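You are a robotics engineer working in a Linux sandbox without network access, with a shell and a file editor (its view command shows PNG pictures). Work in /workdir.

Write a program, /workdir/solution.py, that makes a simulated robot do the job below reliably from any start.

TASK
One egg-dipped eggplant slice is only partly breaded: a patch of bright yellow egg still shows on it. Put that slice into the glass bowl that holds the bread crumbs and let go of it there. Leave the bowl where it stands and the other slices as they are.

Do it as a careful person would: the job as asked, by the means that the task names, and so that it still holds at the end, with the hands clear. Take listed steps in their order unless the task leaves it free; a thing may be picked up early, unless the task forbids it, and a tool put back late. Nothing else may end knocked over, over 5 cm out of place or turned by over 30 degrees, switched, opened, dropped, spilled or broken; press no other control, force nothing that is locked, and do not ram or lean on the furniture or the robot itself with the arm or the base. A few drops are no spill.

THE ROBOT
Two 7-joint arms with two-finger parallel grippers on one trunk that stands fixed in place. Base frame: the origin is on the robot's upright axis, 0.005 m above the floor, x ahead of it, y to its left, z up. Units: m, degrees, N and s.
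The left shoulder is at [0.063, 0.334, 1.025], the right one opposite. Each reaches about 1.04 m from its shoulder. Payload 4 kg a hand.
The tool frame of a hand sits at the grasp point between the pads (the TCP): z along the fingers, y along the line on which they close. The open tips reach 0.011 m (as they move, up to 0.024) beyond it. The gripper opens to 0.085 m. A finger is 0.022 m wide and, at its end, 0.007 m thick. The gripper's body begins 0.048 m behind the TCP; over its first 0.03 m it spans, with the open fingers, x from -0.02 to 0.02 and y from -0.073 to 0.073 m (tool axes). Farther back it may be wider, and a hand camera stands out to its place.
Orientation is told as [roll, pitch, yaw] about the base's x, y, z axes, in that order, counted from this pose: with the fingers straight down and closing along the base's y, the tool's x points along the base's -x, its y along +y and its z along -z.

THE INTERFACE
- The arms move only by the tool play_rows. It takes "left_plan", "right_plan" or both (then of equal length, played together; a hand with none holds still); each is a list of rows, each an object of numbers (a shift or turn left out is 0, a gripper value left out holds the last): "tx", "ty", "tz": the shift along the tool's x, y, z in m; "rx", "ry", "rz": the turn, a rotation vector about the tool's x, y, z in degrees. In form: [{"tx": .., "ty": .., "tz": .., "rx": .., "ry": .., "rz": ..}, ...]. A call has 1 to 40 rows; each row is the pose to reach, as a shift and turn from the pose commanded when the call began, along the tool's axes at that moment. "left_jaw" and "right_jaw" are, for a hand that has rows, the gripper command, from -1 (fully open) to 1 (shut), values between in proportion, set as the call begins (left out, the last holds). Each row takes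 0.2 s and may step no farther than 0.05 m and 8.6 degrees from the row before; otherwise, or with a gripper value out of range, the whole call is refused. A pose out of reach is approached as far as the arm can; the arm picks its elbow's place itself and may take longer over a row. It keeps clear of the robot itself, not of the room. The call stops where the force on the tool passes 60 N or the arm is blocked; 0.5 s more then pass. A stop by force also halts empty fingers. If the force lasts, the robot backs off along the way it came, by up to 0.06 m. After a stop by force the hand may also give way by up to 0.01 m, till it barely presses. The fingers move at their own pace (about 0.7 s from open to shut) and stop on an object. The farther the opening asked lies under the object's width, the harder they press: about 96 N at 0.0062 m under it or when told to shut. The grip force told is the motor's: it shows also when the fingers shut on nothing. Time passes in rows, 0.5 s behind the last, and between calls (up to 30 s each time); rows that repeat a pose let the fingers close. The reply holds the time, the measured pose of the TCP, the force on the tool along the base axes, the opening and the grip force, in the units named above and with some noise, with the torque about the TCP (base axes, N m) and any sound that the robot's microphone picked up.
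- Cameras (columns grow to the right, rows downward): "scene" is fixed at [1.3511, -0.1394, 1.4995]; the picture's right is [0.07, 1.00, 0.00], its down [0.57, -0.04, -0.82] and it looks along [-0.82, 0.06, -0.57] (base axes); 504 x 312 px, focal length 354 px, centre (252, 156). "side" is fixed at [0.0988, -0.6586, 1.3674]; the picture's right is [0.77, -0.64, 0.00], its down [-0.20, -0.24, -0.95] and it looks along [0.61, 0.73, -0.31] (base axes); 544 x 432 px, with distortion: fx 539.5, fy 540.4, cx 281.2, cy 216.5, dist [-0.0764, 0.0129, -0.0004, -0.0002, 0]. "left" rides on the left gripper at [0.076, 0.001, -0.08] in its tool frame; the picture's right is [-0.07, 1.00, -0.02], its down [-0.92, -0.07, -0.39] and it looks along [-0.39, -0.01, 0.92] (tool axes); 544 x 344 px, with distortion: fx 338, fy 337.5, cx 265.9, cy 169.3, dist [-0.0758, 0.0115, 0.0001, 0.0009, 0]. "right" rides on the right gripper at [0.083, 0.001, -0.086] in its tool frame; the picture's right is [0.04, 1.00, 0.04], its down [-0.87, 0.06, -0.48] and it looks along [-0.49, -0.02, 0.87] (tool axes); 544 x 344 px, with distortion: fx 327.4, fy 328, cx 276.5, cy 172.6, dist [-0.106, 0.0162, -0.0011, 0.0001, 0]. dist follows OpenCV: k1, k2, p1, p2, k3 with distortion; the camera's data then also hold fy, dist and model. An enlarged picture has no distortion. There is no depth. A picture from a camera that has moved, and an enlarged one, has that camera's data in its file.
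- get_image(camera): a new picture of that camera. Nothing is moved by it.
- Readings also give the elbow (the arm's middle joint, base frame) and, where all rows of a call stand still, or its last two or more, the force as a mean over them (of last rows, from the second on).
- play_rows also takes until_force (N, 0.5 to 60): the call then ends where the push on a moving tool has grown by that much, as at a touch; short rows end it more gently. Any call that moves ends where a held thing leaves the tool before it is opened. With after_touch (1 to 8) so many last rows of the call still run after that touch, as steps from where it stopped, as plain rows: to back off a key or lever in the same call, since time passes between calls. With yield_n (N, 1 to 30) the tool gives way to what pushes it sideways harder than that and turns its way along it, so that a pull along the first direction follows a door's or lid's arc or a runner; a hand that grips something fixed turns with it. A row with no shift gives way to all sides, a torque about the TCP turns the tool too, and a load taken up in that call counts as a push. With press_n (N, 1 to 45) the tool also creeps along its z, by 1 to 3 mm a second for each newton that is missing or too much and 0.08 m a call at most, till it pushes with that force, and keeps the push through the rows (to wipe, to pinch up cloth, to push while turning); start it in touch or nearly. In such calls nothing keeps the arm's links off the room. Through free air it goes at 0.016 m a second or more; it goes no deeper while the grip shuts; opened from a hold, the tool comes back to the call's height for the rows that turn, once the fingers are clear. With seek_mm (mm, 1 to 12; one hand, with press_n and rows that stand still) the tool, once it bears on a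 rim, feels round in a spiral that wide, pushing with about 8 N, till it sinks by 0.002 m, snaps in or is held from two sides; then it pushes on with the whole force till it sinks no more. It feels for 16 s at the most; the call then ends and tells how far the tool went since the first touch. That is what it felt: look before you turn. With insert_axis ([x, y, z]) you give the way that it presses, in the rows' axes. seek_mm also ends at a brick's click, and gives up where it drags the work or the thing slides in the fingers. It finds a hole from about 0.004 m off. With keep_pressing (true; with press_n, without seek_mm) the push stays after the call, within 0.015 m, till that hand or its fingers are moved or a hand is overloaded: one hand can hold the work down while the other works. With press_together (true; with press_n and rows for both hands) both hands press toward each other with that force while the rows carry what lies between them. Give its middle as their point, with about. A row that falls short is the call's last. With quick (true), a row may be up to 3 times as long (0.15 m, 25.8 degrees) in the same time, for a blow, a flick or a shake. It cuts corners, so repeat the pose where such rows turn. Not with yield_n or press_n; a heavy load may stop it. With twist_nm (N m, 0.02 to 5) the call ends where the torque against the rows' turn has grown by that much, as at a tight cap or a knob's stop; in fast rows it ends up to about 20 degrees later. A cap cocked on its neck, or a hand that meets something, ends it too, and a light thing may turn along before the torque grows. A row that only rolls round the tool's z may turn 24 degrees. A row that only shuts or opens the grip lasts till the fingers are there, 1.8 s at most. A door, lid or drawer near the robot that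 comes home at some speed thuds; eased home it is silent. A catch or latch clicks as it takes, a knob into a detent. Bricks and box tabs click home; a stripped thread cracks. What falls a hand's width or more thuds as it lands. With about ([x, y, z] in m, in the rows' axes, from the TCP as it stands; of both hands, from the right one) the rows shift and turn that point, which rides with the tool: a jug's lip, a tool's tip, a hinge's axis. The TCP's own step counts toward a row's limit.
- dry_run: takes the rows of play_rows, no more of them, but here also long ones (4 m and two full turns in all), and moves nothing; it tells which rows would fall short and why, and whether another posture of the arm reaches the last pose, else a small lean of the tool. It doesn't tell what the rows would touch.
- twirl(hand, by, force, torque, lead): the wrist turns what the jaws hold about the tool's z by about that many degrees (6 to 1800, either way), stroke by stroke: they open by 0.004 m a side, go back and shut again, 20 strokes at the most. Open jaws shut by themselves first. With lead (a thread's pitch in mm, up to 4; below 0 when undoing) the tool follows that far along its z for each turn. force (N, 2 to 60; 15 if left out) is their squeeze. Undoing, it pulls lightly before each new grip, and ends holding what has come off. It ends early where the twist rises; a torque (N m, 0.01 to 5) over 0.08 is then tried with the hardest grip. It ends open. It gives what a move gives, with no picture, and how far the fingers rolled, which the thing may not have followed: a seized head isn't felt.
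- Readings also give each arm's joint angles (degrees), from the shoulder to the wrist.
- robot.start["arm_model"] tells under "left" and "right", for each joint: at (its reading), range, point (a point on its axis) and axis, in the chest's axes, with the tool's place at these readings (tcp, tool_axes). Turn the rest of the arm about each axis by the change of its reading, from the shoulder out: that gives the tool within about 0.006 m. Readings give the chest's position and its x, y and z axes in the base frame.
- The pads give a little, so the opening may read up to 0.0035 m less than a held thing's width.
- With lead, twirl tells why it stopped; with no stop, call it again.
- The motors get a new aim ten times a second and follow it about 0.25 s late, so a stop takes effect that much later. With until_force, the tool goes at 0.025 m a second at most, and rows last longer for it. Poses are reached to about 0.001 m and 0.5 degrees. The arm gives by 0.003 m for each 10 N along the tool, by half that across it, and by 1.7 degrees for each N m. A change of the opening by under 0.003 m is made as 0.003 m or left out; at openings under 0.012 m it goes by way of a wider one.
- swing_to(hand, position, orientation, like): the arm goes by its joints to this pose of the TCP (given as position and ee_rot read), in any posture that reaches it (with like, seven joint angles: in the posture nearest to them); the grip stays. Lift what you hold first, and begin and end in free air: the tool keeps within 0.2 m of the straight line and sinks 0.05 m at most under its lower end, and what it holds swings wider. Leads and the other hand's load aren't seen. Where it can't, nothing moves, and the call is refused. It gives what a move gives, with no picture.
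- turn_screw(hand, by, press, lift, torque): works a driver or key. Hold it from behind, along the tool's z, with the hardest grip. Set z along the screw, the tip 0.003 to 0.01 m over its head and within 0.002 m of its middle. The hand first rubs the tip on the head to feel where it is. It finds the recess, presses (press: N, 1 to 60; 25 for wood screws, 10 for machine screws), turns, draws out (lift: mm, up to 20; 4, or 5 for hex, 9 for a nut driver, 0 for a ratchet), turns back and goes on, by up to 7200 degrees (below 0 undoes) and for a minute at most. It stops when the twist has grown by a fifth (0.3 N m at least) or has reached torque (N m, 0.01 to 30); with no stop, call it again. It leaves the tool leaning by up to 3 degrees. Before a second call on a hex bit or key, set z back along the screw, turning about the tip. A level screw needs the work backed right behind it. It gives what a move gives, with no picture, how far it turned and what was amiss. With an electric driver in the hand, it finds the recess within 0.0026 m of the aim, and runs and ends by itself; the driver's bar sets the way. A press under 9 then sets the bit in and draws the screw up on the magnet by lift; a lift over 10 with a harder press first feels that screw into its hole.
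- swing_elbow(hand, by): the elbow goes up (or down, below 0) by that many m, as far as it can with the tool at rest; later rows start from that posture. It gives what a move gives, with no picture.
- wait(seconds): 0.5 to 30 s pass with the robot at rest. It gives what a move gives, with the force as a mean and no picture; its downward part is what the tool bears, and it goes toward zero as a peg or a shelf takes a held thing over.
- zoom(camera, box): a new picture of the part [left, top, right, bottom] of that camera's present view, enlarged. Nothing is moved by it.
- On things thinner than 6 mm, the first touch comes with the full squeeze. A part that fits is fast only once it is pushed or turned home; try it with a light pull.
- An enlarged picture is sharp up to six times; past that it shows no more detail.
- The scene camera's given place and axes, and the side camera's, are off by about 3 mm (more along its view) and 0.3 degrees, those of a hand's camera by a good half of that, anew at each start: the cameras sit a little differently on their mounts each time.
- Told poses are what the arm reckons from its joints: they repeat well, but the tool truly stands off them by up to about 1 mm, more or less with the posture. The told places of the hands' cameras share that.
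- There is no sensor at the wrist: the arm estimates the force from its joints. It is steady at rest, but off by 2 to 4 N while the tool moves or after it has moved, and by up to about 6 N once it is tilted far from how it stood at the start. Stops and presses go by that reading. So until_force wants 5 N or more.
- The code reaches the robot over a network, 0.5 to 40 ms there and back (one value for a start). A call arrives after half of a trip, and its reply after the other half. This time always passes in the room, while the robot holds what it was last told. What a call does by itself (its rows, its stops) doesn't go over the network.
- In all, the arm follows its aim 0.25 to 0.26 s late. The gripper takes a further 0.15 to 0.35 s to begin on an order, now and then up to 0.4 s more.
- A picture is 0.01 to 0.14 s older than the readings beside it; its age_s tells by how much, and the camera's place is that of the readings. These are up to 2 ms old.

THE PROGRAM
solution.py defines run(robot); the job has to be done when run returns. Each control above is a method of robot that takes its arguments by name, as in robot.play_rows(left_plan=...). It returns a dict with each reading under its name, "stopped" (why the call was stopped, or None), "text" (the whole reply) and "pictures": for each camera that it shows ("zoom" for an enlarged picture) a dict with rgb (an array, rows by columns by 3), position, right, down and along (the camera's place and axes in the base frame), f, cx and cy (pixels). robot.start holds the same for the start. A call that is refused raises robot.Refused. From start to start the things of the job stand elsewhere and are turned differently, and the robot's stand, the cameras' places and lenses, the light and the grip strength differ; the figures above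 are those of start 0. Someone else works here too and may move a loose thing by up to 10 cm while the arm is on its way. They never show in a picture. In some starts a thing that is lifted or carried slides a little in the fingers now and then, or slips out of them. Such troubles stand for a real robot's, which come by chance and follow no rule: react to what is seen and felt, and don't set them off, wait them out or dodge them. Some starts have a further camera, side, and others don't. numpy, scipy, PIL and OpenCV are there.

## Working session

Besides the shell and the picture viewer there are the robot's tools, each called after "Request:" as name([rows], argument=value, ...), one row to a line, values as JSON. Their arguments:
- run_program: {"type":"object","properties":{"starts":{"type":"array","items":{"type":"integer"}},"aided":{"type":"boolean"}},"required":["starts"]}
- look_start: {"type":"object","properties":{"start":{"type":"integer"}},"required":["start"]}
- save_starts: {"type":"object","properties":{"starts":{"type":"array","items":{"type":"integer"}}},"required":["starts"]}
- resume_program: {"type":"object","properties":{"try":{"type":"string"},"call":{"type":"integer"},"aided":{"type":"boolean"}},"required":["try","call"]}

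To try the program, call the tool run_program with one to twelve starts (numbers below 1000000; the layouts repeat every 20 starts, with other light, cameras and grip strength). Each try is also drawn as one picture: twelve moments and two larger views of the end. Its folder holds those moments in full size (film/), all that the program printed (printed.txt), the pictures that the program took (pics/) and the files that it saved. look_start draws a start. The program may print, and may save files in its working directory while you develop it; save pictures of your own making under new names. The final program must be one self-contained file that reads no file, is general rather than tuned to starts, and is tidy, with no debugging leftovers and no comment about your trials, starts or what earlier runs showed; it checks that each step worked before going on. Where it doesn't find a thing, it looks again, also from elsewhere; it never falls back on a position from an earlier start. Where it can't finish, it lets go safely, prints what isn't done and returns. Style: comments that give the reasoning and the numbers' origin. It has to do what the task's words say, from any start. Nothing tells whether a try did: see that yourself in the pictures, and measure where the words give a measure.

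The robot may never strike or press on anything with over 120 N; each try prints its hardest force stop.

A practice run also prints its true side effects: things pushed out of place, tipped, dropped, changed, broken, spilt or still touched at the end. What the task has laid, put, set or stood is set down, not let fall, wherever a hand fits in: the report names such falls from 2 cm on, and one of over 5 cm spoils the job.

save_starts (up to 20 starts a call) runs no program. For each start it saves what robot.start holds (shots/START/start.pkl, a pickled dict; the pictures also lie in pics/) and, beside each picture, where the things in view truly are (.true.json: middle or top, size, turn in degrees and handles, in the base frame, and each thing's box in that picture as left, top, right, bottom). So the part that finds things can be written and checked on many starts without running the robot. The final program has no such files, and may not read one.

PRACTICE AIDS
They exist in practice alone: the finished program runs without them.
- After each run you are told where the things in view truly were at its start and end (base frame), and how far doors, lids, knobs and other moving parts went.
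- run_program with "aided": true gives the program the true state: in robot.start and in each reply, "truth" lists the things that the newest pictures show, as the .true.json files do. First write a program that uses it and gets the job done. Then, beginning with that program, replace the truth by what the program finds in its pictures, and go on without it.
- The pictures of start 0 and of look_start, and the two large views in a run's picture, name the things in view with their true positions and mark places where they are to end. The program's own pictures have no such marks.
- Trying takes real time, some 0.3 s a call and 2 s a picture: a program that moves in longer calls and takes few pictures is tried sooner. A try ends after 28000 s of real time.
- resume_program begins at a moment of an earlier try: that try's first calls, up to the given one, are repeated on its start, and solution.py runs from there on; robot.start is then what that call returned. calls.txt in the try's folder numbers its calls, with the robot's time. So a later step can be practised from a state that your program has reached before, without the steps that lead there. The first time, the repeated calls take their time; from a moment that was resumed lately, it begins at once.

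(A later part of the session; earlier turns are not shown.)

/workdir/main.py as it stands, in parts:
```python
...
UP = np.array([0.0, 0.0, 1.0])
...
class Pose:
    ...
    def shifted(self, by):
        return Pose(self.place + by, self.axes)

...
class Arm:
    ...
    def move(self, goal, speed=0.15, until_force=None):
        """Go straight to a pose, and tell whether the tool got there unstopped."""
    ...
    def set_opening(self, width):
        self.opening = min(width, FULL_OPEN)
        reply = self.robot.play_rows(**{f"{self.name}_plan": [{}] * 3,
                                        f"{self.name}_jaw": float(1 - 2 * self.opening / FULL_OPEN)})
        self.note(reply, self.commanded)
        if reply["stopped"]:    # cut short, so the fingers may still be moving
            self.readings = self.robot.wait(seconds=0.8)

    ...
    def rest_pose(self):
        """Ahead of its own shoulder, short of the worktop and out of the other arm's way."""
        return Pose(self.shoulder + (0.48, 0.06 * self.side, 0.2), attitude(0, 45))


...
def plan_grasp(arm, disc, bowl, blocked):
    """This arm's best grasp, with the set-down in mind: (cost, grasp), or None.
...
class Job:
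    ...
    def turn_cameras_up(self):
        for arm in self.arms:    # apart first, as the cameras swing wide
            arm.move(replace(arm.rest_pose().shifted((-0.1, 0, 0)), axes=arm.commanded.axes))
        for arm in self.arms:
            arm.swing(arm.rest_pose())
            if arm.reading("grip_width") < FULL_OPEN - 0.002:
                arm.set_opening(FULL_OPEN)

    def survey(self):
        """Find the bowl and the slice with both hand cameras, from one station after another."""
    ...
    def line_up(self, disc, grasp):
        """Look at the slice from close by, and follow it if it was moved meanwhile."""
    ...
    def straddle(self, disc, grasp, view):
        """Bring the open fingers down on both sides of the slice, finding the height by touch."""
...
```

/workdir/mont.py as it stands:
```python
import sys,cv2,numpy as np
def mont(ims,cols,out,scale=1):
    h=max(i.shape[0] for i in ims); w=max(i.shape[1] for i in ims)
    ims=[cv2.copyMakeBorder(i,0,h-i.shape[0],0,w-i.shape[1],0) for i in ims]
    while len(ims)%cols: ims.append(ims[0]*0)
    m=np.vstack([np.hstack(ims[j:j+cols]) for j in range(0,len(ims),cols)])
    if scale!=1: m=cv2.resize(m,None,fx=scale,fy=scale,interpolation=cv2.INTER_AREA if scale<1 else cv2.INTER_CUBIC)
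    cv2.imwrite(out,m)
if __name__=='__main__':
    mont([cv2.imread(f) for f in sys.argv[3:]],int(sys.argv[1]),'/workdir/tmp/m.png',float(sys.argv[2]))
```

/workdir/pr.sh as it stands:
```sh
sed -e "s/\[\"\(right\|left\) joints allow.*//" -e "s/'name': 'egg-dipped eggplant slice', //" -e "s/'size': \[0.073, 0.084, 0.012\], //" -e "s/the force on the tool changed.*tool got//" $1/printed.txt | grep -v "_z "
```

Request:
resume_program(try="009_start21", call=15, aided=true)

```text
start 21: the program ran to its end; ended at 77 s after 46 calls; force stops 0; side effects: dipped slice is still touched; picture: runs/010_start21/film.png
truly, at the start (base frame, m): egg-dipped eggplant slice middle [0.856, -0.057, 0.931], turned 62.0 degrees; crumb bowl top [0.813, -0.231, 0.911], turned 176.0 degrees
truly, at the end (base frame, m): egg-dipped eggplant slice middle [0.862, -0.057, 0.931], turned 62.0 degrees; crumb bowl top [0.813, -0.231, 0.911], turned 176.0 degrees; raw eggplant slice middle [0.968, -0.072, 0.93], turned 0.0 degrees; wooden cutting board middle [1.026, -0.009, 0.916], turned -8.0 degrees; glass crumb bowl middle [0.813, -0.231, 0.941], turned 176.0 degrees; far cart drawer middle [0.947, -0.041, 0.769], slid to 0.0 (shut 0.0, open 0.28); glass egg bowl middle [1.027, -0.225, 0.941], turned -5.0 degrees; garlic powder jar middle [1.116, -0.147, 0.972], turned -1.0 degrees; brown jar cap middle [1.116, -0.147, 1.033], turned -1.0 degrees; breaded eggplant slice middle [0.906, 0.238, 0.916], turned -6.0 degrees; breaded eggplant slice middle [0.987, 0.224, 0.915], turned -7.0 degrees; blue canister lid middle [1.164, -0.025, 0.931], turned -8.0 degrees; breaded eggplant slice middle [1.068, 0.21, 0.916], turned -7.0 degrees; raw eggplant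 slice middle [1.199, 0.05, 0.943], turned 12.0 degrees; pepper mill middle [0.953, -0.405, 0.996], turned 67.0 degrees; bread crumb canister middle [1.183, -0.214, 0.992], turned 28.0 degrees
truly, parts that move: far cart drawer slides from 0 (shut) to 280 (open) mm: 0 at the start, 0 to 0 on the way, 0 at the end
71.2 44.3s 71.6:0.6 45.3s 71.6:0.6 46.3s 71.6:1.1 47.3s 71.6:1.0 48.3s 71.6:0.5 49.3s 71.6:0.6 50.3s 71.6:0.7
68 53.0s 69.2:1.0! 54.0s 69.2:1.2 55.0s 69.2:0.3 56.1s 69.2:0.9 57.1s 69.2:0.5 58.1s 69.2:1.1 59.1s 69.2:1.3
64.8 62.0s 70.4:1.8! 63.0s 65.6:0.0 64.1s 66.0:0.1 65.1s 66.0:1.3 66.1s 65.6:0.7 67.1s 65.6:1.1 68.2s 65.6:0.5
61.6 70.3s 61.2:3.3 71.3s 61.2:3.1 72.3s 61.2:3.4 73.3s 61.2:3.1 74.3s 61.2:3.4 75.3s 61.2:3.1 76.4s 61.2:3.1
```

```bash
cd /workdir && python3 -c "
import pickle,cv2
from mont import mont
L=pickle.load(open('runs/010_start21/log.pkl','rb'))
for w,r,p in L:
    t=[t for t in p['truth'] if t['name'].startswith('egg-d')][0]
    print(w,r['right_grip_width'],r['right_finger_force'],r['right_force'],{k:v for k,v in t.items() if k!='name'})
print(L[0][2].keys(), L[0][2]['text'][:300])
mont([L[i][2]['pictures']['right']['rgb'][100:,100:460,::-1].copy() for i in (0,1,2,3,7,8)],3,'tmp/m.png',1.3)
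"
```

```text
64.8 0.0704 1.8 [-1.1, 3.6, -1.0] {'centre': [0.859, -0.056, 0.931], 'size': [0.073, 0.084, 0.012], 'yaw': 62.0, 'tilt': 0, 'foot_top_z': [0.925, 0.937]}
64.8 0.0656 0.0 [-1.3, 3.1, -0.8] {'centre': [0.86, -0.056, 0.931], 'size': [0.073, 0.084, 0.012], 'yaw': 62.0, 'tilt': 0, 'foot_top_z': [0.925, 0.937]}
64.8 0.066 0.1 [-1.5, 2.5, -0.3] {'centre': [0.861, -0.057, 0.931], 'size': [0.073, 0.084, 0.012], 'yaw': 62.0, 'tilt': 0, 'foot_top_z': [0.925, 0.937]}
64.8 0.066 1.3 [-0.7, 2.1, -0.1] {'centre': [0.861, -0.057, 0.931], 'size': [0.073, 0.084, 0.012], 'yaw': 62.0, 'tilt': 0, 'foot_top_z': [0.925, 0.937]}
64.8 0.0656 0.7 [-0.8, 2.1, 0.0] {'centre': [0.861, -0.057, 0.931], 'size': [0.073, 0.084, 0.012], 'yaw': 62.0, 'tilt': 0, 'foot_top_z': [0.925, 0.937]}
64.8 0.0656 1.1 [-0.9, 2.0, -0.1] {'centre': [0.861, -0.057, 0.931], 'size': [0.073, 0.084, 0.012], 'yaw': 62.0, 'tilt': 0, 'foot_top_z': [0.925, 0.937]}
64.8 0.0656 0.5 [-0.9, 2.0, -0.1] {'centre': [0.861, -0.057, 0.931], 'size': [0.073, 0.084, 0.012], 'yaw': 62.0, 'tilt': 0, 'foot_top_z': [0.925, 0.937]}
61.6 0.0612 3.3 [-1.0, 2.1, 0.2] {'centre': [0.862, -0.057, 0.931], 'size': [0.073, 0.084, 0.012], 'yaw': 62.0, 'tilt': 0, 'foot_top_z': [0.925, 0.937]}
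61.6 0.0612 3.1 [-0.9, 2.3, 0.9] {'centre': [0.862, -0.057, 0.931], 'size': [0.073, 0.084, 0.012], 'yaw': 62.0, 'tilt': 0, 'foot_top_z': [0.925, 0.937]}
61.6 0.0612 3.4 [-0.9, 2.3, 1.2] {'centre': [0.862, -0.057, 0.931], 'size': [0.073, 0.084, 0.012], 'yaw': 62.0, 'tilt': 0, 'foot_top_z': [0.925, 0.937]}
61.6 0.0612 3.1 [-0.9, 2.3, 1.1] {'centre': [0.862, -0.057, 0.931], 'size': [0.073, 0.084, 0.012], 'yaw': 62.0, 'tilt': 0, 'foot_top_z': [0.925, 0.937]}
61.6 0.0612 3.4 [-0.9, 2.3, 1.2] {'centre': [0.862, -0.057, 0.931], 'size': [0.073, 0.084, 0.012], 'yaw': 62.0, 'tilt': 0, 'foot_top_z': [0.925, 0.937]}
61.6 0.0612 3.1 [-0.9, 2.3, 1.2] {'centre': [0.862, -0.057, 0.931], 'size': [0.073, 0.084, 0.012], 'yaw': 62.0, 'tilt': 0, 'foot_top_z': [0.925, 0.937]}
61.6 0.0612 3.1 [-0.9, 2.3, 1.1] {'centre': [0.862, -0.057, 0.931], 'size': [0.073, 0.084, 0.012], 'yaw': 62.0, 'tilt': 0, 'foot_top_z': [0.925, 0.937]}
dict_keys(['stopped', 'text', 'taken', 'truth', 'pictures']) taken
```

View /workdir/tmp/m.png

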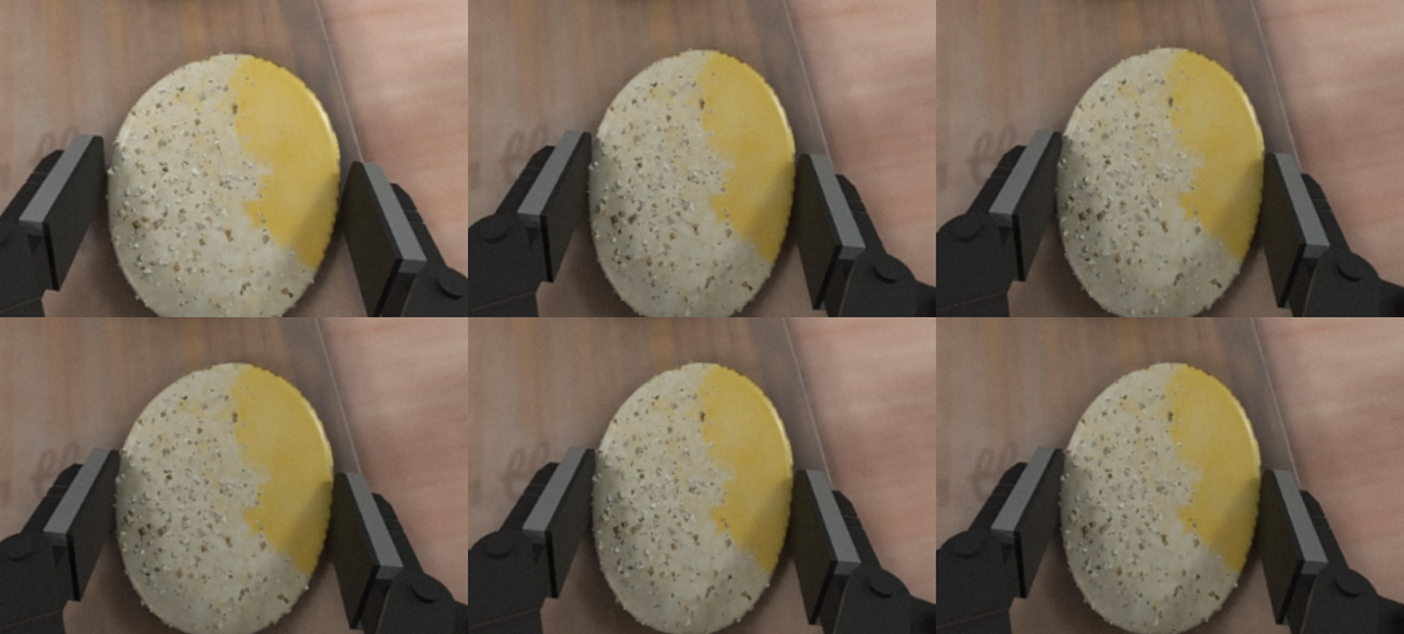

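```bash
cd /workdir && for i in 002 003 004 005 006; do echo == $i; sh pr.sh runs/${i}_start0 | grep -i "jaw\|grip\|clos" | cut -c1-170 | head -14; done; python3 - <<'EOF'
import pickle
for i in range(1,11):
    L=pickle.load(open(f'/workdir/runs/007_start{i}/log.pkl','rb'))
    t=0;out=[]
    for n,r in L:
        if 'time' not in r: continue
        if n.startswith('jaw') or n in('lift','down'): out.append(f"{n[-3:]}>{1000*r['left_grip_width']:.1f}:{r['left_finger_force']}{'!' if r['stopped'] else ''}({r['time']-t:.1f})")
        t=r['time']
    print(i,*out)
EOF
```

```text
== 002
left_grip_width: 0.0851
right_grip_width: 0.0851
['stopped', 'text', 'time', 'left_position', 'left_ee_rot', 'left_force', 'left_torque', 'left_grip_width', 'left_finger_force', 'left_joint angles', 'left_elbow', 'right
left_grip_width: 0.0851
right_grip_width: 0.0851
['stopped', 'text', 'time', 'left_position', 'left_ee_rot', 'left_force', 'left_torque', 'left_grip_width', 'left_finger_force', 'left_joint angles', 'left_elbow', 'right
left_grip_width: 0.0851
right_grip_width: 0.0851
['stopped', 'text', 'time', 'left_position', 'left_ee_rot', 'left_force', 'left_torque', 'left_grip_width', 'left_finger_force', 'left_joint angles', 'left_elbow', 'right
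left_grip_width: 0.0851
right_grip_width: 0.0851
['stopped', 'text', 'time', 'left_position', 'left_ee_rot', 'left_force', 'left_torque', 'left_grip_width', 'left_finger_force', 'left_joint angles', 'left_elbow', 'right
left_grip_width: 0.0851
right_grip_width: 0.0851
== 003
== 004
left_grip_width: 0.0
right_grip_width: 0.0851
== 005
jaw0.0790 19.0 None [0.8852, -0.0255, 0.9347] [0.1, 51.8, 168.1] [-1.4, 1.7, -0.4] 0.079 0.0 [41.9, 67.4, 38.6, 40.0, 2.6, 39.2, -51.1] 
jaw0.0760 20.2 None [0.8852, -0.0254, 0.9347] [0.1, 51.8, 168.1] [-1.4, 1.8, -0.4] 0.0764 0.1 [41.9, 67.4, 38.6, 40.0, 2.6, 39.2, -51.1] 
jaw0.0730 21.3 None [0.8852, -0.0254, 0.9348] [0.1, 51.8, 168.1] [-1.4, 1.9, -0.5] 0.0733 0.1 [41.9, 67.4, 38.6, 40.0, 2.6, 39.2, -51.1] 
jaw0.0700 22.4 None [0.8852, -0.0253, 0.935] [0.1, 51.8, 168.0] [-1.3, 2.0, -0.6] 0.0703 1.6 [41.9, 67.3, 38.6, 39.9, 2.6, 39.2, -51.1] 
jaw0.0810 35.4 None [0.8424, -0.203, 0.9304] [-0.3, 34.8, -169.9] [-1.5, 0.3, 1.3] 0.0813 0.3 [11.1, 49.9, 5.4, 60.9, -8.9, 34.8, 7.0] 
== 006
jaw0.0760 19.1 None [0.8846, -0.0251, 0.9353] [-0.6, 51.7, 167.5] [-1.7, 1.3, -0.4] 0.076 0.1 [42.0, 67.2, 38.9, 40.4, 1.9, 38.8, -50.9] 
jaw0.0730 20.2 None [0.8846, -0.025, 0.9353] [-0.6, 51.7, 167.5] [-1.9, 1.3, -0.5] 0.0733 0.1 [42.0, 67.2, 38.9, 40.4, 1.9, 38.8, -50.9] 
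jaw0.0700 21.4 None [0.8846, -0.025, 0.9354] [-0.6, 51.7, 167.5] [-1.8, 1.3, -0.3] 0.0703 1.6 [42.0, 67.2, 38.9, 40.4, 1.9, 38.8, -50.9] 
jaw0.0669 22.9 None [0.8847, -0.0251, 0.9359] [-0.7, 51.8, 167.4] [-1.7, 1.7, 0.3] 0.0661 3.8 [42.0, 67.1, 38.9, 40.4, 1.9, 38.8, -50.9] 
jaw0.0638 24.2 None [0.8845, -0.025, 0.9359] [-0.8, 51.8, 167.3] [-2.2, 1.2, 1.7] 0.0635 5.7 [42.1, 67.1, 39.0, 40.6, 1.9, 38.6, -51.0] 
jaw0.0607 25.8 stopped in row 3 (right hand): the held thing left the tool; the commanded pose is now the measured one [0.8846, -0.025, 0.9347] [-0.3, 51.6, 167.9] [-1.3,
jaw0.0810 39.4 None [0.8423, -0.2027, 0.9302] [-0.2, 35.2, -170.4] [0.5, 0.5, 0.7] 0.0809 0.1 [11.7, 49.7, 6.2, 61.6, -9.3, 33.9, 6.7] 
1 735>73.2:0.1(1.6) 704>70.3:0.2(1.1) 673>67.6:1.2(1.5) 642>64.3:1.9(1.3) 611>61.9:2.6(1.5) 580>59.2:4.6(1.4) ift>58.8:4.0(1.5) own>58.8:4.8(1.5) 850>85.2:0.0(1.6) ift>85.2:0.1(1.2)
2 735>73.3:0.0(1.5) 704>70.3:0.1(1.1) 673>65.5:1.6(1.5) 642>70.7:9.0!(1.3) ift>61.1:2.5(1.5) own>61.1:3.0(1.5) 850>85.1:0.0(1.8) ift>85.1:0.1(1.2)
3 735>73.3:0.1(1.5) 704>70.3:0.6(1.1) 673>65.9:3.1(1.5) 642>62.4:5.2(1.5) ift>61.9:5.2(1.6) own>61.9:4.5(1.5) 850>85.3:0.0(1.5) ift>85.3:0.0(1.9)
4 735>73.2:0.0(1.7) 704>70.5:1.1(1.2) 673>68.0:1.2(1.5) 642>64.4:2.8(1.5) 611>62.3:4.0(1.5) ift>62.3:3.5(1.6) own>61.9:3.4(1.5) 850>85.1:0.1(1.5) ift>85.1:0.1(1.3)
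5 735>74.3:0.1(1.5) 704>70.3:0.7(1.1) 673>67.6:0.9(1.5) 642>64.9:2.1(2.1) 611>60.1:5.2(1.6) ift>60.1:4.1(1.5) own>59.6:3.7(1.5) 850>85.3:0.0(1.5) ift>85.3:0.1(1.3)
6 735>73.2:0.0(1.7) 704>70.8:0.8(1.1) 673>68.0:1.6(1.5) 642>65.2:3.3(1.5) 611>62.8:4.9(1.5) ift>62.4:4.6(1.7) own>62.8:4.9(2.2) 850>85.2:0.1(2.3) ift>85.2:0.1(1.2)
7 735>73.3:0.2(1.5) 704>70.4:0.6(1.2) 673>66.9:1.7(1.5) 642>64.0:2.2(1.6) 611>61.6:4.1(1.5) ift>61.6:3.6(1.6) own>61.6:2.7(1.6) 850>85.1:0.0(1.7) ift>85.1:0.1(2.0)
8 735>73.3:0.4(1.5) 704>70.7:0.6(1.1) 673>68.0:1.3(1.5) 642>64.8:1.5(1.5) 611>62.1:2.5(1.5) 580>59.5:4.3(1.5) ift>59.5:3.6(1.6) own>59.5:3.7(1.5) 850>85.1:0.0(1.5) ift>85.1:0.0(1.1)
9 735>73.3:0.1(1.5) 704>70.4:0.3(1.2) 673>68.0:1.6(1.5) 642>64.8:3.3(1.5) 611>62.7:4.3(1.5) ift>62.4:3.8(1.6) own>62.4:4.0(1.5) 850>85.1:0.1(1.5) ift>85.1:0.2(1.3)
10 735>73.2:0.1(1.5) 704>70.4:0.2(1.1) 673>67.7:0.9(1.6) 642>64.3:2.0(1.3) 611>62.0:3.4(1.5) 580>59.2:4.6(1.6) ift>58.8:4.5(1.5) own>58.8:4.9(1.6) 850>85.3:0.1(1.5) ift>85.3:0.1(1.3)
```

```bash
cd /workdir && cat > solution.py <<'EOF'
import pickle, time
def run(robot):
    H='right'; log=[]
    r=robot.dry_run(right_plan=[{}]); print(list(r.keys()))
    for k,w in enumerate((71.2,68,64.8,61.6,58.4)):
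        r=robot.play_rows(**{H+'_plan':[{'ty':0.0003*(-1)**k}],H+'_jaw':1-2*w/85})
        out=[f"{r['time']:.1f}s {1000*r[H+'_grip_width']:.1f}:{r[H+'_finger_force']}{'!' if r['stopped'] else ''}"]
        for i in range(10):
            if w<70: log.append((w,robot.get_image(camera=H)))
            time.sleep(0.1)
        for i in range(3):
            r=robot.wait(seconds=0.5)
            out.append(f"{r['time']:.1f}s {1000*r[H+'_grip_width']:.1f}:{r[H+'_finger_force']}{'!' if r['stopped'] else ''}")
        print(w,' '.join(out))
    pickle.dump(log,open('log.pkl','wb'))
EOF
```

```text
(no output)
```

Request:
resume_program(try="009_start21", call=15, aided=true)

```text
start 21: the program ran to its end; ended at 71 s after 61 calls; force stops 0; side effects: dipped slice is still touched; picture: runs/011_start21/film.png
truly, at the start (base frame, m): egg-dipped eggplant slice middle [0.856, -0.057, 0.931], turned 62.0 degrees; crumb bowl top [0.813, -0.231, 0.911], turned 176.0 degrees
truly, at the end (base frame, m): egg-dipped eggplant slice middle [0.862, -0.057, 0.931], turned 61.0 degrees; crumb bowl top [0.813, -0.231, 0.911], turned 176.0 degrees; raw eggplant slice middle [0.968, -0.072, 0.93], turned 0.0 degrees; wooden cutting board middle [1.026, -0.009, 0.916], turned -8.0 degrees; glass crumb bowl middle [0.813, -0.231, 0.941], turned 176.0 degrees; far cart drawer middle [0.947, -0.041, 0.769], slid to 0.0 (shut 0.0, open 0.28); glass egg bowl middle [1.027, -0.225, 0.941], turned -5.0 degrees; garlic powder jar middle [1.116, -0.147, 0.972], turned -1.0 degrees; brown jar cap middle [1.116, -0.147, 1.033], turned -1.0 degrees; breaded eggplant slice middle [0.906, 0.238, 0.916], turned -6.0 degrees; breaded eggplant slice middle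 [0.987, 0.224, 0.915], turned -7.0 degrees; blue canister lid middle [1.164, -0.025, 0.931], turned -8.0 degrees; breaded eggplant slice middle [1.068, 0.21, 0.916], turned -7.0 degrees; raw eggplant slice middle [1.199, 0.05, 0.943], turned 12.0 degrees; pepper mill middle [0.953, -0.405, 0.996], turned 67.0 degrees; bread crumb canister middle [1.183, -0.214, 0.992], turned 28.0 degrees
truly, parts that move: far cart drawer slides from 0 (shut) to 280 (open) mm: 0 at the start, 0 to 0 on the way, 0 at the end
['stopped', 'text', 'every row is in reach', 'truth', 'pictures']
71.2 44.3s 71.6:0.5 46.3s 71.6:0.9 47.3s 71.6:0.9 48.3s 71.6:1.5
68 49.9s 69.2:0.5! 52.1s 69.2:1.1 53.1s 69.2:1.0 54.1s 69.2:0.6
64.8 55.5s 72.1:1.7! 57.6s 63.3:2.9 58.6s 63.3:2.9 59.7s 63.3:2.2
61.6 60.9s 59.2:14.2 63.0s 62.8:2.1 64.0s 61.6:2.5 65.0s 62.4:1.8
58.4 67.2s 67.7:1.6! 69.3s 57.2:3.9 70.3s 57.2:3.6 71.3s 57.2:3.5
```

```bash
cd /workdir && cat > tmp/vid.py <<'EOF'
import pickle,cv2,sys,numpy as np
sys.path.insert(0,'/workdir')
from mont import mont
L=pickle.load(open(sys.argv[1]+'/log.pkl','rb'))
rows=[]
for w,p in L:
    im=p['pictures']['right']['rgb'][...,::-1]
    rows.append(np.repeat(im[232:233,120:440],8,0))
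a=np.vstack(rows); 
for i in range(0,len(a),80): a[i]=255
cv2.imwrite('tmp/m.png',cv2.resize(a,None,fx=3,fy=2,interpolation=cv2.INTER_NEAREST))
EOF
python3 tmp/vid.py runs/011_start21
```

```text
(no output)
```

View /workdir/tmp/m.png

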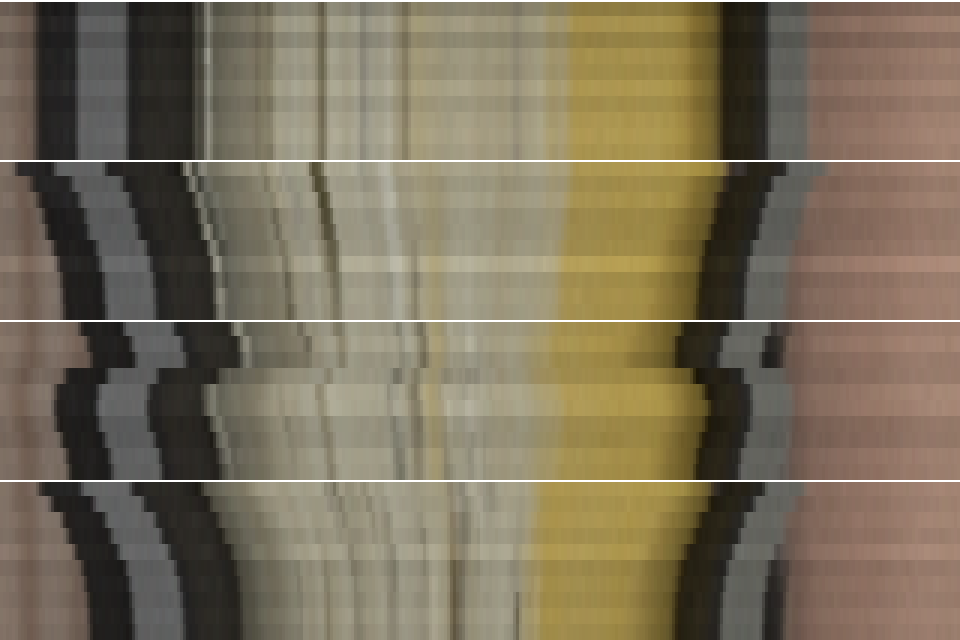

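```bash
cd /workdir && cat > tmp/exp_grip.py <<'EOF'


def run(robot):
    job = Job(robot); job.turn_cameras_up(); disc = job.survey()
    plans = [(plan_grasp(arm, disc, job.bowl, []), arm) for arm in job.arms]
    _, grasp, job.arm = min([(*p, a) for p, a in plans if p], key=lambda p: p[0])
    arm = job.arm
    for a in job.arms:
        if a is not arm: a.move(a.rest_pose())
    for steps in PROTOCOL + [()]:
        disc, grasp, view = job.line_up(disc, grasp)
        disc, grasp = job.straddle(disc, grasp, view)
        out = [f"W{1000*grasp.width:.1f}"]
        for w in steps:
            r = robot.play_rows(**{arm.name + "_plan": [{}], arm.name + "_jaw": 1 - 2 * w / 85})
            out.append(f"|{w}>")
            for i in range(3):
                out.append(f"{1000*r[arm.name+'_grip_width']:.1f}:{r[arm.name+'_finger_force']}{'!' if r['stopped'] else ''}")
                r = robot.wait(seconds=0.5)
        print(*out)
        arm.readings = r; arm.commanded = arm.pose
        arm.set_opening(0.085); robot.wait(seconds=2)
        arm.move(arm.commanded.shifted(0.03 * UP))
EOF
(cat main.py; echo "PROTOCOL=[(66,),(64,),(64,),(62,),(62,),(62,),(60,),(60,)]"; cat tmp/exp_grip.py) > solution.py
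```

```text
(no output)
```

Request:
run_program(starts=[21,30,0,28], aided=true)

```text
start 21: the program ran to its end; ended at 192 s after 122 calls; force stops 0; side effects: none; picture: runs/012_start21/film.png
truly, at the start (base frame, m): egg-dipped eggplant slice middle [0.856, -0.057, 0.931], turned 62.0 degrees; crumb bowl top [0.813, -0.231, 0.911], turned 176.0 degrees
truly, at the end (base frame, m): egg-dipped eggplant slice middle [0.874, -0.056, 0.931], turned 62.0 degrees; crumb bowl top [0.813, -0.231, 0.911], turned 176.0 degrees; raw eggplant slice middle [0.968, -0.072, 0.93], turned 0.0 degrees; wooden cutting board middle [1.026, -0.009, 0.916], turned -8.0 degrees; glass crumb bowl middle [0.813, -0.231, 0.941], turned 176.0 degrees; far cart drawer middle [0.947, -0.041, 0.769], slid to 0.0 (shut 0.0, open 0.28); glass egg bowl middle [1.027, -0.225, 0.941], turned -5.0 degrees; garlic powder jar middle [1.116, -0.147, 0.972], turned -1.0 degrees; brown jar cap middle [1.116, -0.147, 1.033], turned -1.0 degrees; breaded eggplant slice middle [0.906, 0.238, 0.916], turned -6.0 degrees; blue canister lid middle [1.164, -0.025, 0.931], turned -8.0 degrees; breaded eggplant slice middle [0.987, 0.224, 0.915], turned -7.0 degrees; breaded eggplant slice middle [1.068, 0.21, 0.916], turned -7.0 degrees; raw eggplant slice middle [1.199, 0.05, 0.943], turned 12.0 degrees; raw eggplant slice middle [1.202, 0.053, 0.931], turned 32.0 degrees; bread crumb canister middle [1.183, -0.214, 0.992], turned 28.0 degrees
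truly, parts that move: far cart drawer slides from 0 (shut) to 280 (open) mm: 0 at the start, 0 to 0 on the way, 0 at the end
W72.0 |66> 66.8:5.1! 67.2:1.3 68.4:1.3
W71.8 |64> 62.4:16.0 65.2:1.3 64.8:1.7
W72.1 |64> 63.6:3.1 63.3:2.2 63.3:1.7
W72.1 |62> 61.2:14.6 63.3:2.2 62.8:1.3
W70.3 |62> 62.8:2.1 62.8:1.9 62.8:1.7
W70.4 |62> 63.3:1.6! 62.8:1.5 62.8:1.2
W70.3 |60> 68.8:5.8! 60.8:4.5 60.4:3.0
W70.5 |60> 60.4:2.7 60.4:3.2 60.4:2.6
W70.5

start 30: the program ran to its end; ended at 185 s after 122 calls; force stops 0; side effects: none; picture: runs/012_start30/film.png
truly, at the start (base frame, m): egg-dipped eggplant slice middle [0.837, -0.005, 0.922], turned 61.0 degrees; crumb bowl top [0.804, -0.187, 0.901], turned 3.0 degrees
truly, at the end (base frame, m): egg-dipped eggplant slice middle [0.852, 0.012, 0.922], turned 67.0 degrees; crumb bowl top [0.804, -0.187, 0.901], turned 3.0 degrees; raw eggplant slice middle [0.948, -0.021, 0.921], turned -1.0 degrees; wooden cutting board middle [1.007, 0.041, 0.906], turned -9.0 degrees; glass crumb bowl middle [0.804, -0.187, 0.932], turned 3.0 degrees; far cart drawer middle [0.923, 0.003, 0.76], slid to 0.0 (shut 0.0, open 0.28); glass egg bowl middle [1.005, -0.179, 0.932], turned -5.0 degrees; breaded eggplant slice middle [0.838, 0.276, 0.907], turned -5.0 degrees; breaded eggplant slice middle [0.924, 0.265, 0.906], turned -5.0 degrees; garlic powder jar middle [1.093, -0.1, 0.963], turned -1.0 degrees; brown jar cap middle [1.093, -0.1, 1.024], turned -1.0 degrees; breaded eggplant slice middle [1.009, 0.255, 0.907], turned -5.0 degrees; blue canister lid middle [1.145, 0.024, 0.921], turned -9.0 degrees; foil-lined baking pan middle [0.981, 0.313, 0.911], turned -6.0 degrees; raw eggplant slice middle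 [1.18, 0.099, 0.934], turned 11.0 degrees; raw eggplant slice middle [1.184, 0.102, 0.922], turned 31.0 degrees
truly, parts that move: far cart drawer slides from 0 (shut) to 280 (open) mm: 0 at the start, 0 to 0 on the way, 0 at the end
W71.1 |66> 66.8:3.7 66.8:3.4 66.8:4.0
W71.1 |64> 65.2:5.1 65.2:4.7 65.2:4.8
W71.1 |64> 64.8:5.4 64.8:5.3 64.8:5.2
W70.8 |62> 63.6:7.0 63.6:7.6 63.6:6.3
W70.9 |62> 63.6:7.3 63.6:7.0 63.6:6.8
W70.9 |62> 63.2:7.6 63.2:6.7 63.2:6.9
W71.2 |60> 62.0:8.8 62.0:8.9 62.0:8.8
W71.0 |60> 62.0:9.2 62.0:8.8 62.0:9.1
W70.9

start 0: the program ran to its end; ended at 186 s after 122 calls; force stops 0; side effects: none; picture: runs/012_start0/film.png
truly, at the start (base frame, m): egg-dipped eggplant slice middle [0.89, -0.026, 0.921], turned 62.0 degrees; crumb bowl top [0.835, -0.204, 0.9], turned 2.0 degrees
truly, at the end (base frame, m): egg-dipped eggplant slice middle [0.905, -0.019, 0.921], turned 65.0 degrees; crumb bowl top [0.835, -0.204, 0.9], turned 2.0 degrees; raw eggplant slice middle [1.001, -0.041, 0.92], turned 0.0 degrees; wooden cutting board middle [1.06, 0.021, 0.905], turned -8.0 degrees; glass crumb bowl middle [0.835, -0.204, 0.93], turned 2.0 degrees; far cart drawer middle [0.966, -0.016, 0.758], slid to 0.0 (shut 0.0, open 0.28); glass egg bowl middle [1.04, -0.202, 0.93], turned -7.0 degrees; garlic powder jar middle [1.131, -0.127, 0.962], turned -3.0 degrees; brown jar cap middle [1.131, -0.127, 1.022], turned -3.0 degrees; breaded eggplant slice middle [0.982, 0.244, 0.905], turned -8.0 degrees; breaded eggplant slice middle [0.902, 0.261, 0.906], turned -2.0 degrees; breaded eggplant slice middle [1.066, 0.228, 0.905], turned -6.0 degrees; blue canister lid middle [1.197, 0.006, 0.92], turned -8.0 degrees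; foil-lined baking pan middle [1.035, 0.291, 0.91], turned -8.0 degrees; raw eggplant slice middle [1.232, 0.082, 0.933], turned 12.0 degrees; bread crumb canister middle [1.196, -0.196, 0.981], turned 26.0 degrees
truly, parts that move: far cart drawer slides from 0 (shut) to 280 (open) mm: 0 at the start, 0 to 0 on the way, 0 at the end
W71.7 |66> 66.9:2.6 66.9:2.9 66.9:3.4
W71.4 |64> 65.4:2.7! 65.0:1.7 65.0:1.4
W68.7 |64> 64.2:3.3! 64.2:2.5 64.2:2.2
W68.8 |62> 62.7:3.7 62.7:3.9 62.7:3.6
W68.8 |62> 61.2:4.8 61.2:5.7 61.2:5.6
W68.7 |62> 61.2:3.5 61.2:4.7 61.2:5.1
W68.6 |60> 60.8:5.6 60.8:5.3 60.8:6.2
W68.8 |60> 60.8:5.6 60.8:5.6 60.8:6.2
W68.7

start 28: the program ran to its end; ended at 185 s after 122 calls; force stops 0; side effects: none; picture: runs/012_start28/film.png
truly, at the start (base frame, m): egg-dipped eggplant slice middle [0.829, 0.142, 0.929], turned 76.0 degrees; crumb bowl top [0.807, -0.02, 0.909], turned -85.0 degrees
truly, at the end (base frame, m): egg-dipped eggplant slice middle [0.839, 0.137, 0.929], turned 79.0 degrees; crumb bowl top [0.807, -0.02, 0.909], turned -85.0 degrees; raw eggplant slice middle [0.94, 0.155, 0.928], turned 14.0 degrees; glass crumb bowl middle [0.807, -0.02, 0.939], turned -85.0 degrees; wooden cutting board middle [0.982, 0.23, 0.913], turned 6.0 degrees; far cart drawer middle [0.903, 0.175, 0.767], slid to 0.0 (shut 0.0, open 0.28); glass egg bowl middle [1.017, 0.012, 0.939], turned 6.0 degrees; brown jar cap middle [1.089, 0.105, 1.031], turned 10.0 degrees; breaded eggplant slice middle [0.782, 0.428, 0.914], turned 17.0 degrees; breaded eggplant slice middle [0.864, 0.448, 0.913], turned 17.0 degrees; pepper mill middle [1.002, -0.164, 0.994], turned 175.0 degrees; bread crumb canister middle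 [1.168, 0.053, 0.99], turned 39.0 degrees; foil seal middle [1.176, 0.054, 1.085], turned to 12.0 degrees (shut 0.0, open 150.0); foil-lined baking pan middle [0.899, 0.513, 0.917], turned 15.0 degrees; breaded eggplant slice middle [0.769, 0.521, 0.913], turned 17.0 degrees; dinner fork middle [1.162, -0.157, 0.981], turned 79.0 degrees
truly, parts that move: far cart drawer slides from 0 (shut) to 280 (open) mm: 0 at the start, 0 to 0 on the way, 0 at the end; foil seal turns from 0 (shut) to 150 (open) degrees: 12 at the start, 12 to 12 on the way, 12 at the end
W71.5 |66> 67.3:4.8 67.3:4.7 67.3:4.8
W71.6 |64> 65.3:7.6 65.3:6.8 65.3:7.2
W71.6 |64> 65.3:7.0 65.3:7.1 65.3:7.2
W71.7 |62> 64.1:8.9 64.1:8.8 64.1:8.6
W71.7 |62> 64.1:9.7 64.1:8.8 64.1:8.9
W71.6 |62> 64.1:8.9 64.1:8.6 64.1:8.8
W71.7 |60> 62.3:11.5 62.3:10.9 62.3:11.3
W71.7 |60> 62.3:10.9 62.3:10.6 62.3:10.5
W71.6
```

```bash
cd /workdir && cat > solution.py <<'EOF'
import pickle, time, numpy as np
def run(robot):
    H='right'; log=[]
    up=dict(tx=0.002*np.sin(np.radians(43)),tz=-0.002*np.cos(np.radians(43))); down={k:-v for k,v in up.items()}
    for k,w in enumerate((64,64,62,62)):
        r=robot.play_rows(**{H+'_plan':[up]*4,H+'_jaw':-1}); t=r['time']
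        r=robot.play_rows(**{H+'_plan':[down],H+'_jaw':1-2*w/85})
        out=[f"{r['time']-t:.1f}s {1000*r[H+'_grip_width']:.1f}:{r[H+'_finger_force']}{'!' if r['stopped'] else ''}"]
        for i in range(30):
            log.append((w,robot.get_image(camera=H)))
            time.sleep(0.07)
        for i in range(3):
            r=robot.wait(seconds=0.5)
            out.append(f"{r['time']-t:.1f}s {1000*r[H+'_grip_width']:.1f}:{r[H+'_finger_force']}{'!' if r['stopped'] else ''}")
        print(w,' '.join(out))
    pickle.dump(log,open('log.pkl','wb'))
EOF
sed -i 's/range(0,len(a),80)/range(0,len(a),240)/; s/fy=2/fy=1/' tmp/vid.py
```

```text
(no output)
```

Request:
resume_program(try="009_start21", call=15)

```text
start 21: the program ran to its end; ended at 77 s after 140 calls; force stops 0; side effects: dipped slice is still touched; picture: runs/013_start21/film.png
truly, at the start (base frame, m): egg-dipped eggplant slice middle [0.856, -0.057, 0.931], turned 62.0 degrees; crumb bowl top [0.813, -0.231, 0.911], turned 176.0 degrees
truly, at the end (base frame, m): egg-dipped eggplant slice middle [0.863, -0.058, 0.931], turned 61.0 degrees; crumb bowl top [0.813, -0.231, 0.911], turned 176.0 degrees; raw eggplant slice middle [0.968, -0.072, 0.93], turned 0.0 degrees; wooden cutting board middle [1.026, -0.009, 0.916], turned -8.0 degrees; glass crumb bowl middle [0.813, -0.231, 0.941], turned 176.0 degrees; far cart drawer middle [0.947, -0.041, 0.769], slid to 0.0 (shut 0.0, open 0.28); glass egg bowl middle [1.027, -0.225, 0.941], turned -5.0 degrees; garlic powder jar middle [1.116, -0.147, 0.972], turned -1.0 degrees; brown jar cap middle [1.116, -0.147, 1.033], turned -1.0 degrees; breaded eggplant slice middle [0.906, 0.238, 0.916], turned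 -6.0 degrees; breaded eggplant slice middle [0.987, 0.224, 0.915], turned -7.0 degrees; blue canister lid middle [1.164, -0.025, 0.931], turned -8.0 degrees; breaded eggplant slice middle [1.068, 0.21, 0.916], turned -7.0 degrees; raw eggplant slice middle [1.199, 0.05, 0.943], turned 12.0 degrees; pepper mill middle [0.953, -0.405, 0.996], turned 67.0 degrees; bread crumb canister middle [1.183, -0.214, 0.992], turned 28.0 degrees
truly, parts that move: far cart drawer slides from 0 (shut) to 280 (open) mm: 0 at the start, 0 to 0 on the way, 0 at the end
64 1.2s 62.8:16.9 4.7s 64.3:1.4 5.7s 64.3:1.6 6.7s 64.3:1.3
64 2.3s 64.8:1.7! 5.8s 64.8:1.4 6.8s 64.8:1.0 7.8s 64.8:1.3
62 1.2s 61.6:5.3 4.7s 60.8:3.5 5.7s 60.8:3.8 6.7s 60.8:3.4
62 1.2s 62.4:6.7 4.8s 60.8:3.5 5.8s 60.8:2.7 6.8s 60.8:3.1
```

```bash
cd /workdir && python3 tmp/vid.py runs/013_start21
```

```text
(no output)
```

View /workdir/tmp/m.png

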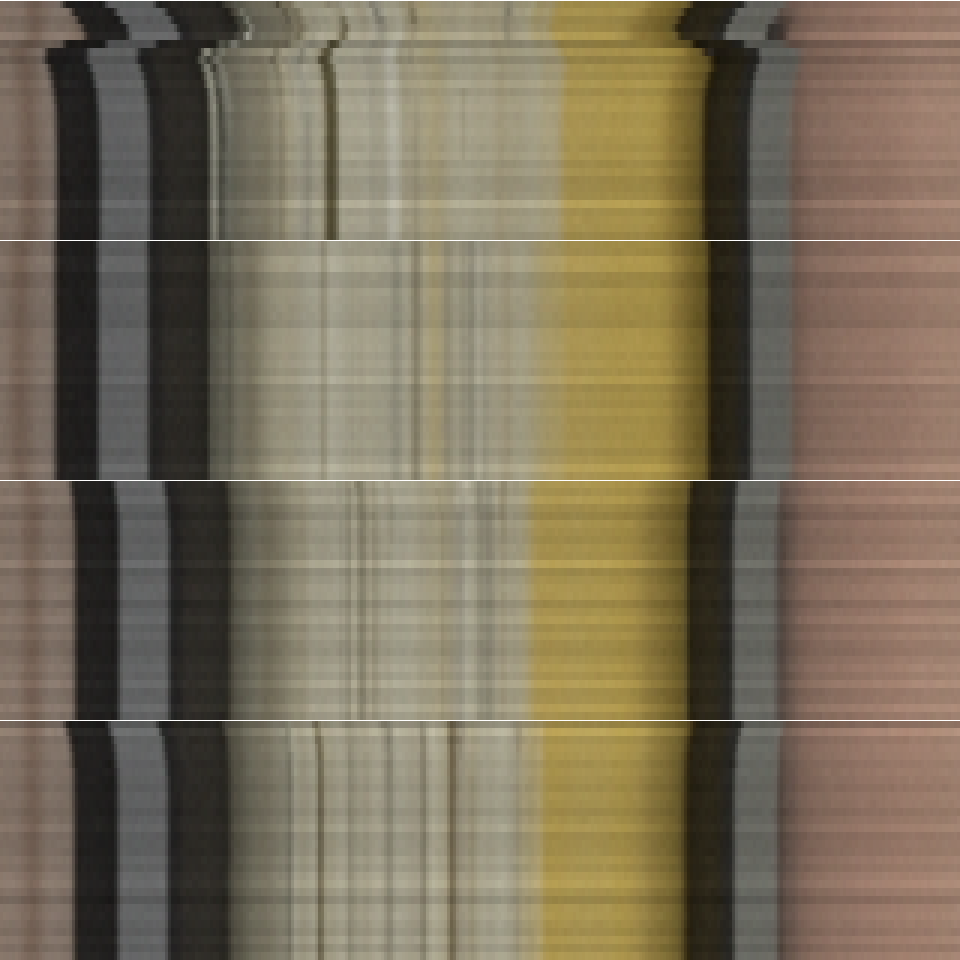

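```bash
cd /workdir && cat > tmp/exp_grip2.py <<'EOF'


def run(robot):
    job = Job(robot); job.turn_cameras_up(); disc = job.survey()
    plans = [(plan_grasp(arm, disc, job.bowl, []), arm) for arm in job.arms]
    _, grasp, job.arm = min([(*p, a) for p, a in plans if p], key=lambda p: p[0])
    arm = job.arm; H = arm.name
    for a in job.arms:
        if a is not arm: a.move(a.rest_pose())
    res = {}
    try:
      for rep in range(REPS):
        disc, grasp, view = job.line_up(disc, grasp)
        disc, grasp = job.straddle(disc, grasp, view)
        for name, steps, kw in VARIANTS:
            t = robot.wait(seconds=0.5)["time"]; flag = ""
            for w in steps:
                r = robot.play_rows(**{H + "_plan": [{}], H + "_jaw": 1 - 2 * w / 85}, **kw)
                r2 = robot.wait(seconds=0.5); dt = r["time"] - t; t = r2["time"]
                flag += "!" if r["stopped"] else ""
            r3 = robot.wait(seconds=0.5)
            res.setdefault(name, []).append(f"({dt:.1f}){flag}" + "/".join(f"{1000*x[H+'_grip_width']:.0f}:{x[H+'_finger_force']:.0f}" for x in (r, r3)))
            arm.readings = r3; arm.commanded = arm.pose
            arm.set_opening(0.085)
        arm.move(arm.commanded.shifted(0.03 * UP))
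    except Setback as e: print(e)
    for k, v in res.items(): print(k, *v)
    print(grasp.width)
EOF
(cat main.py; echo "REPS=8; VARIANTS=[('85',(64,),{}),('79',(79,64),{}),('74',(74,64),{}),('70',(70,64),{}),('st',(70.2,67.1,64),{}),('uf',(64,),{'until_force':20})]"; cat tmp/exp_grip2.py) > solution.py
```

```text
(no output)
```

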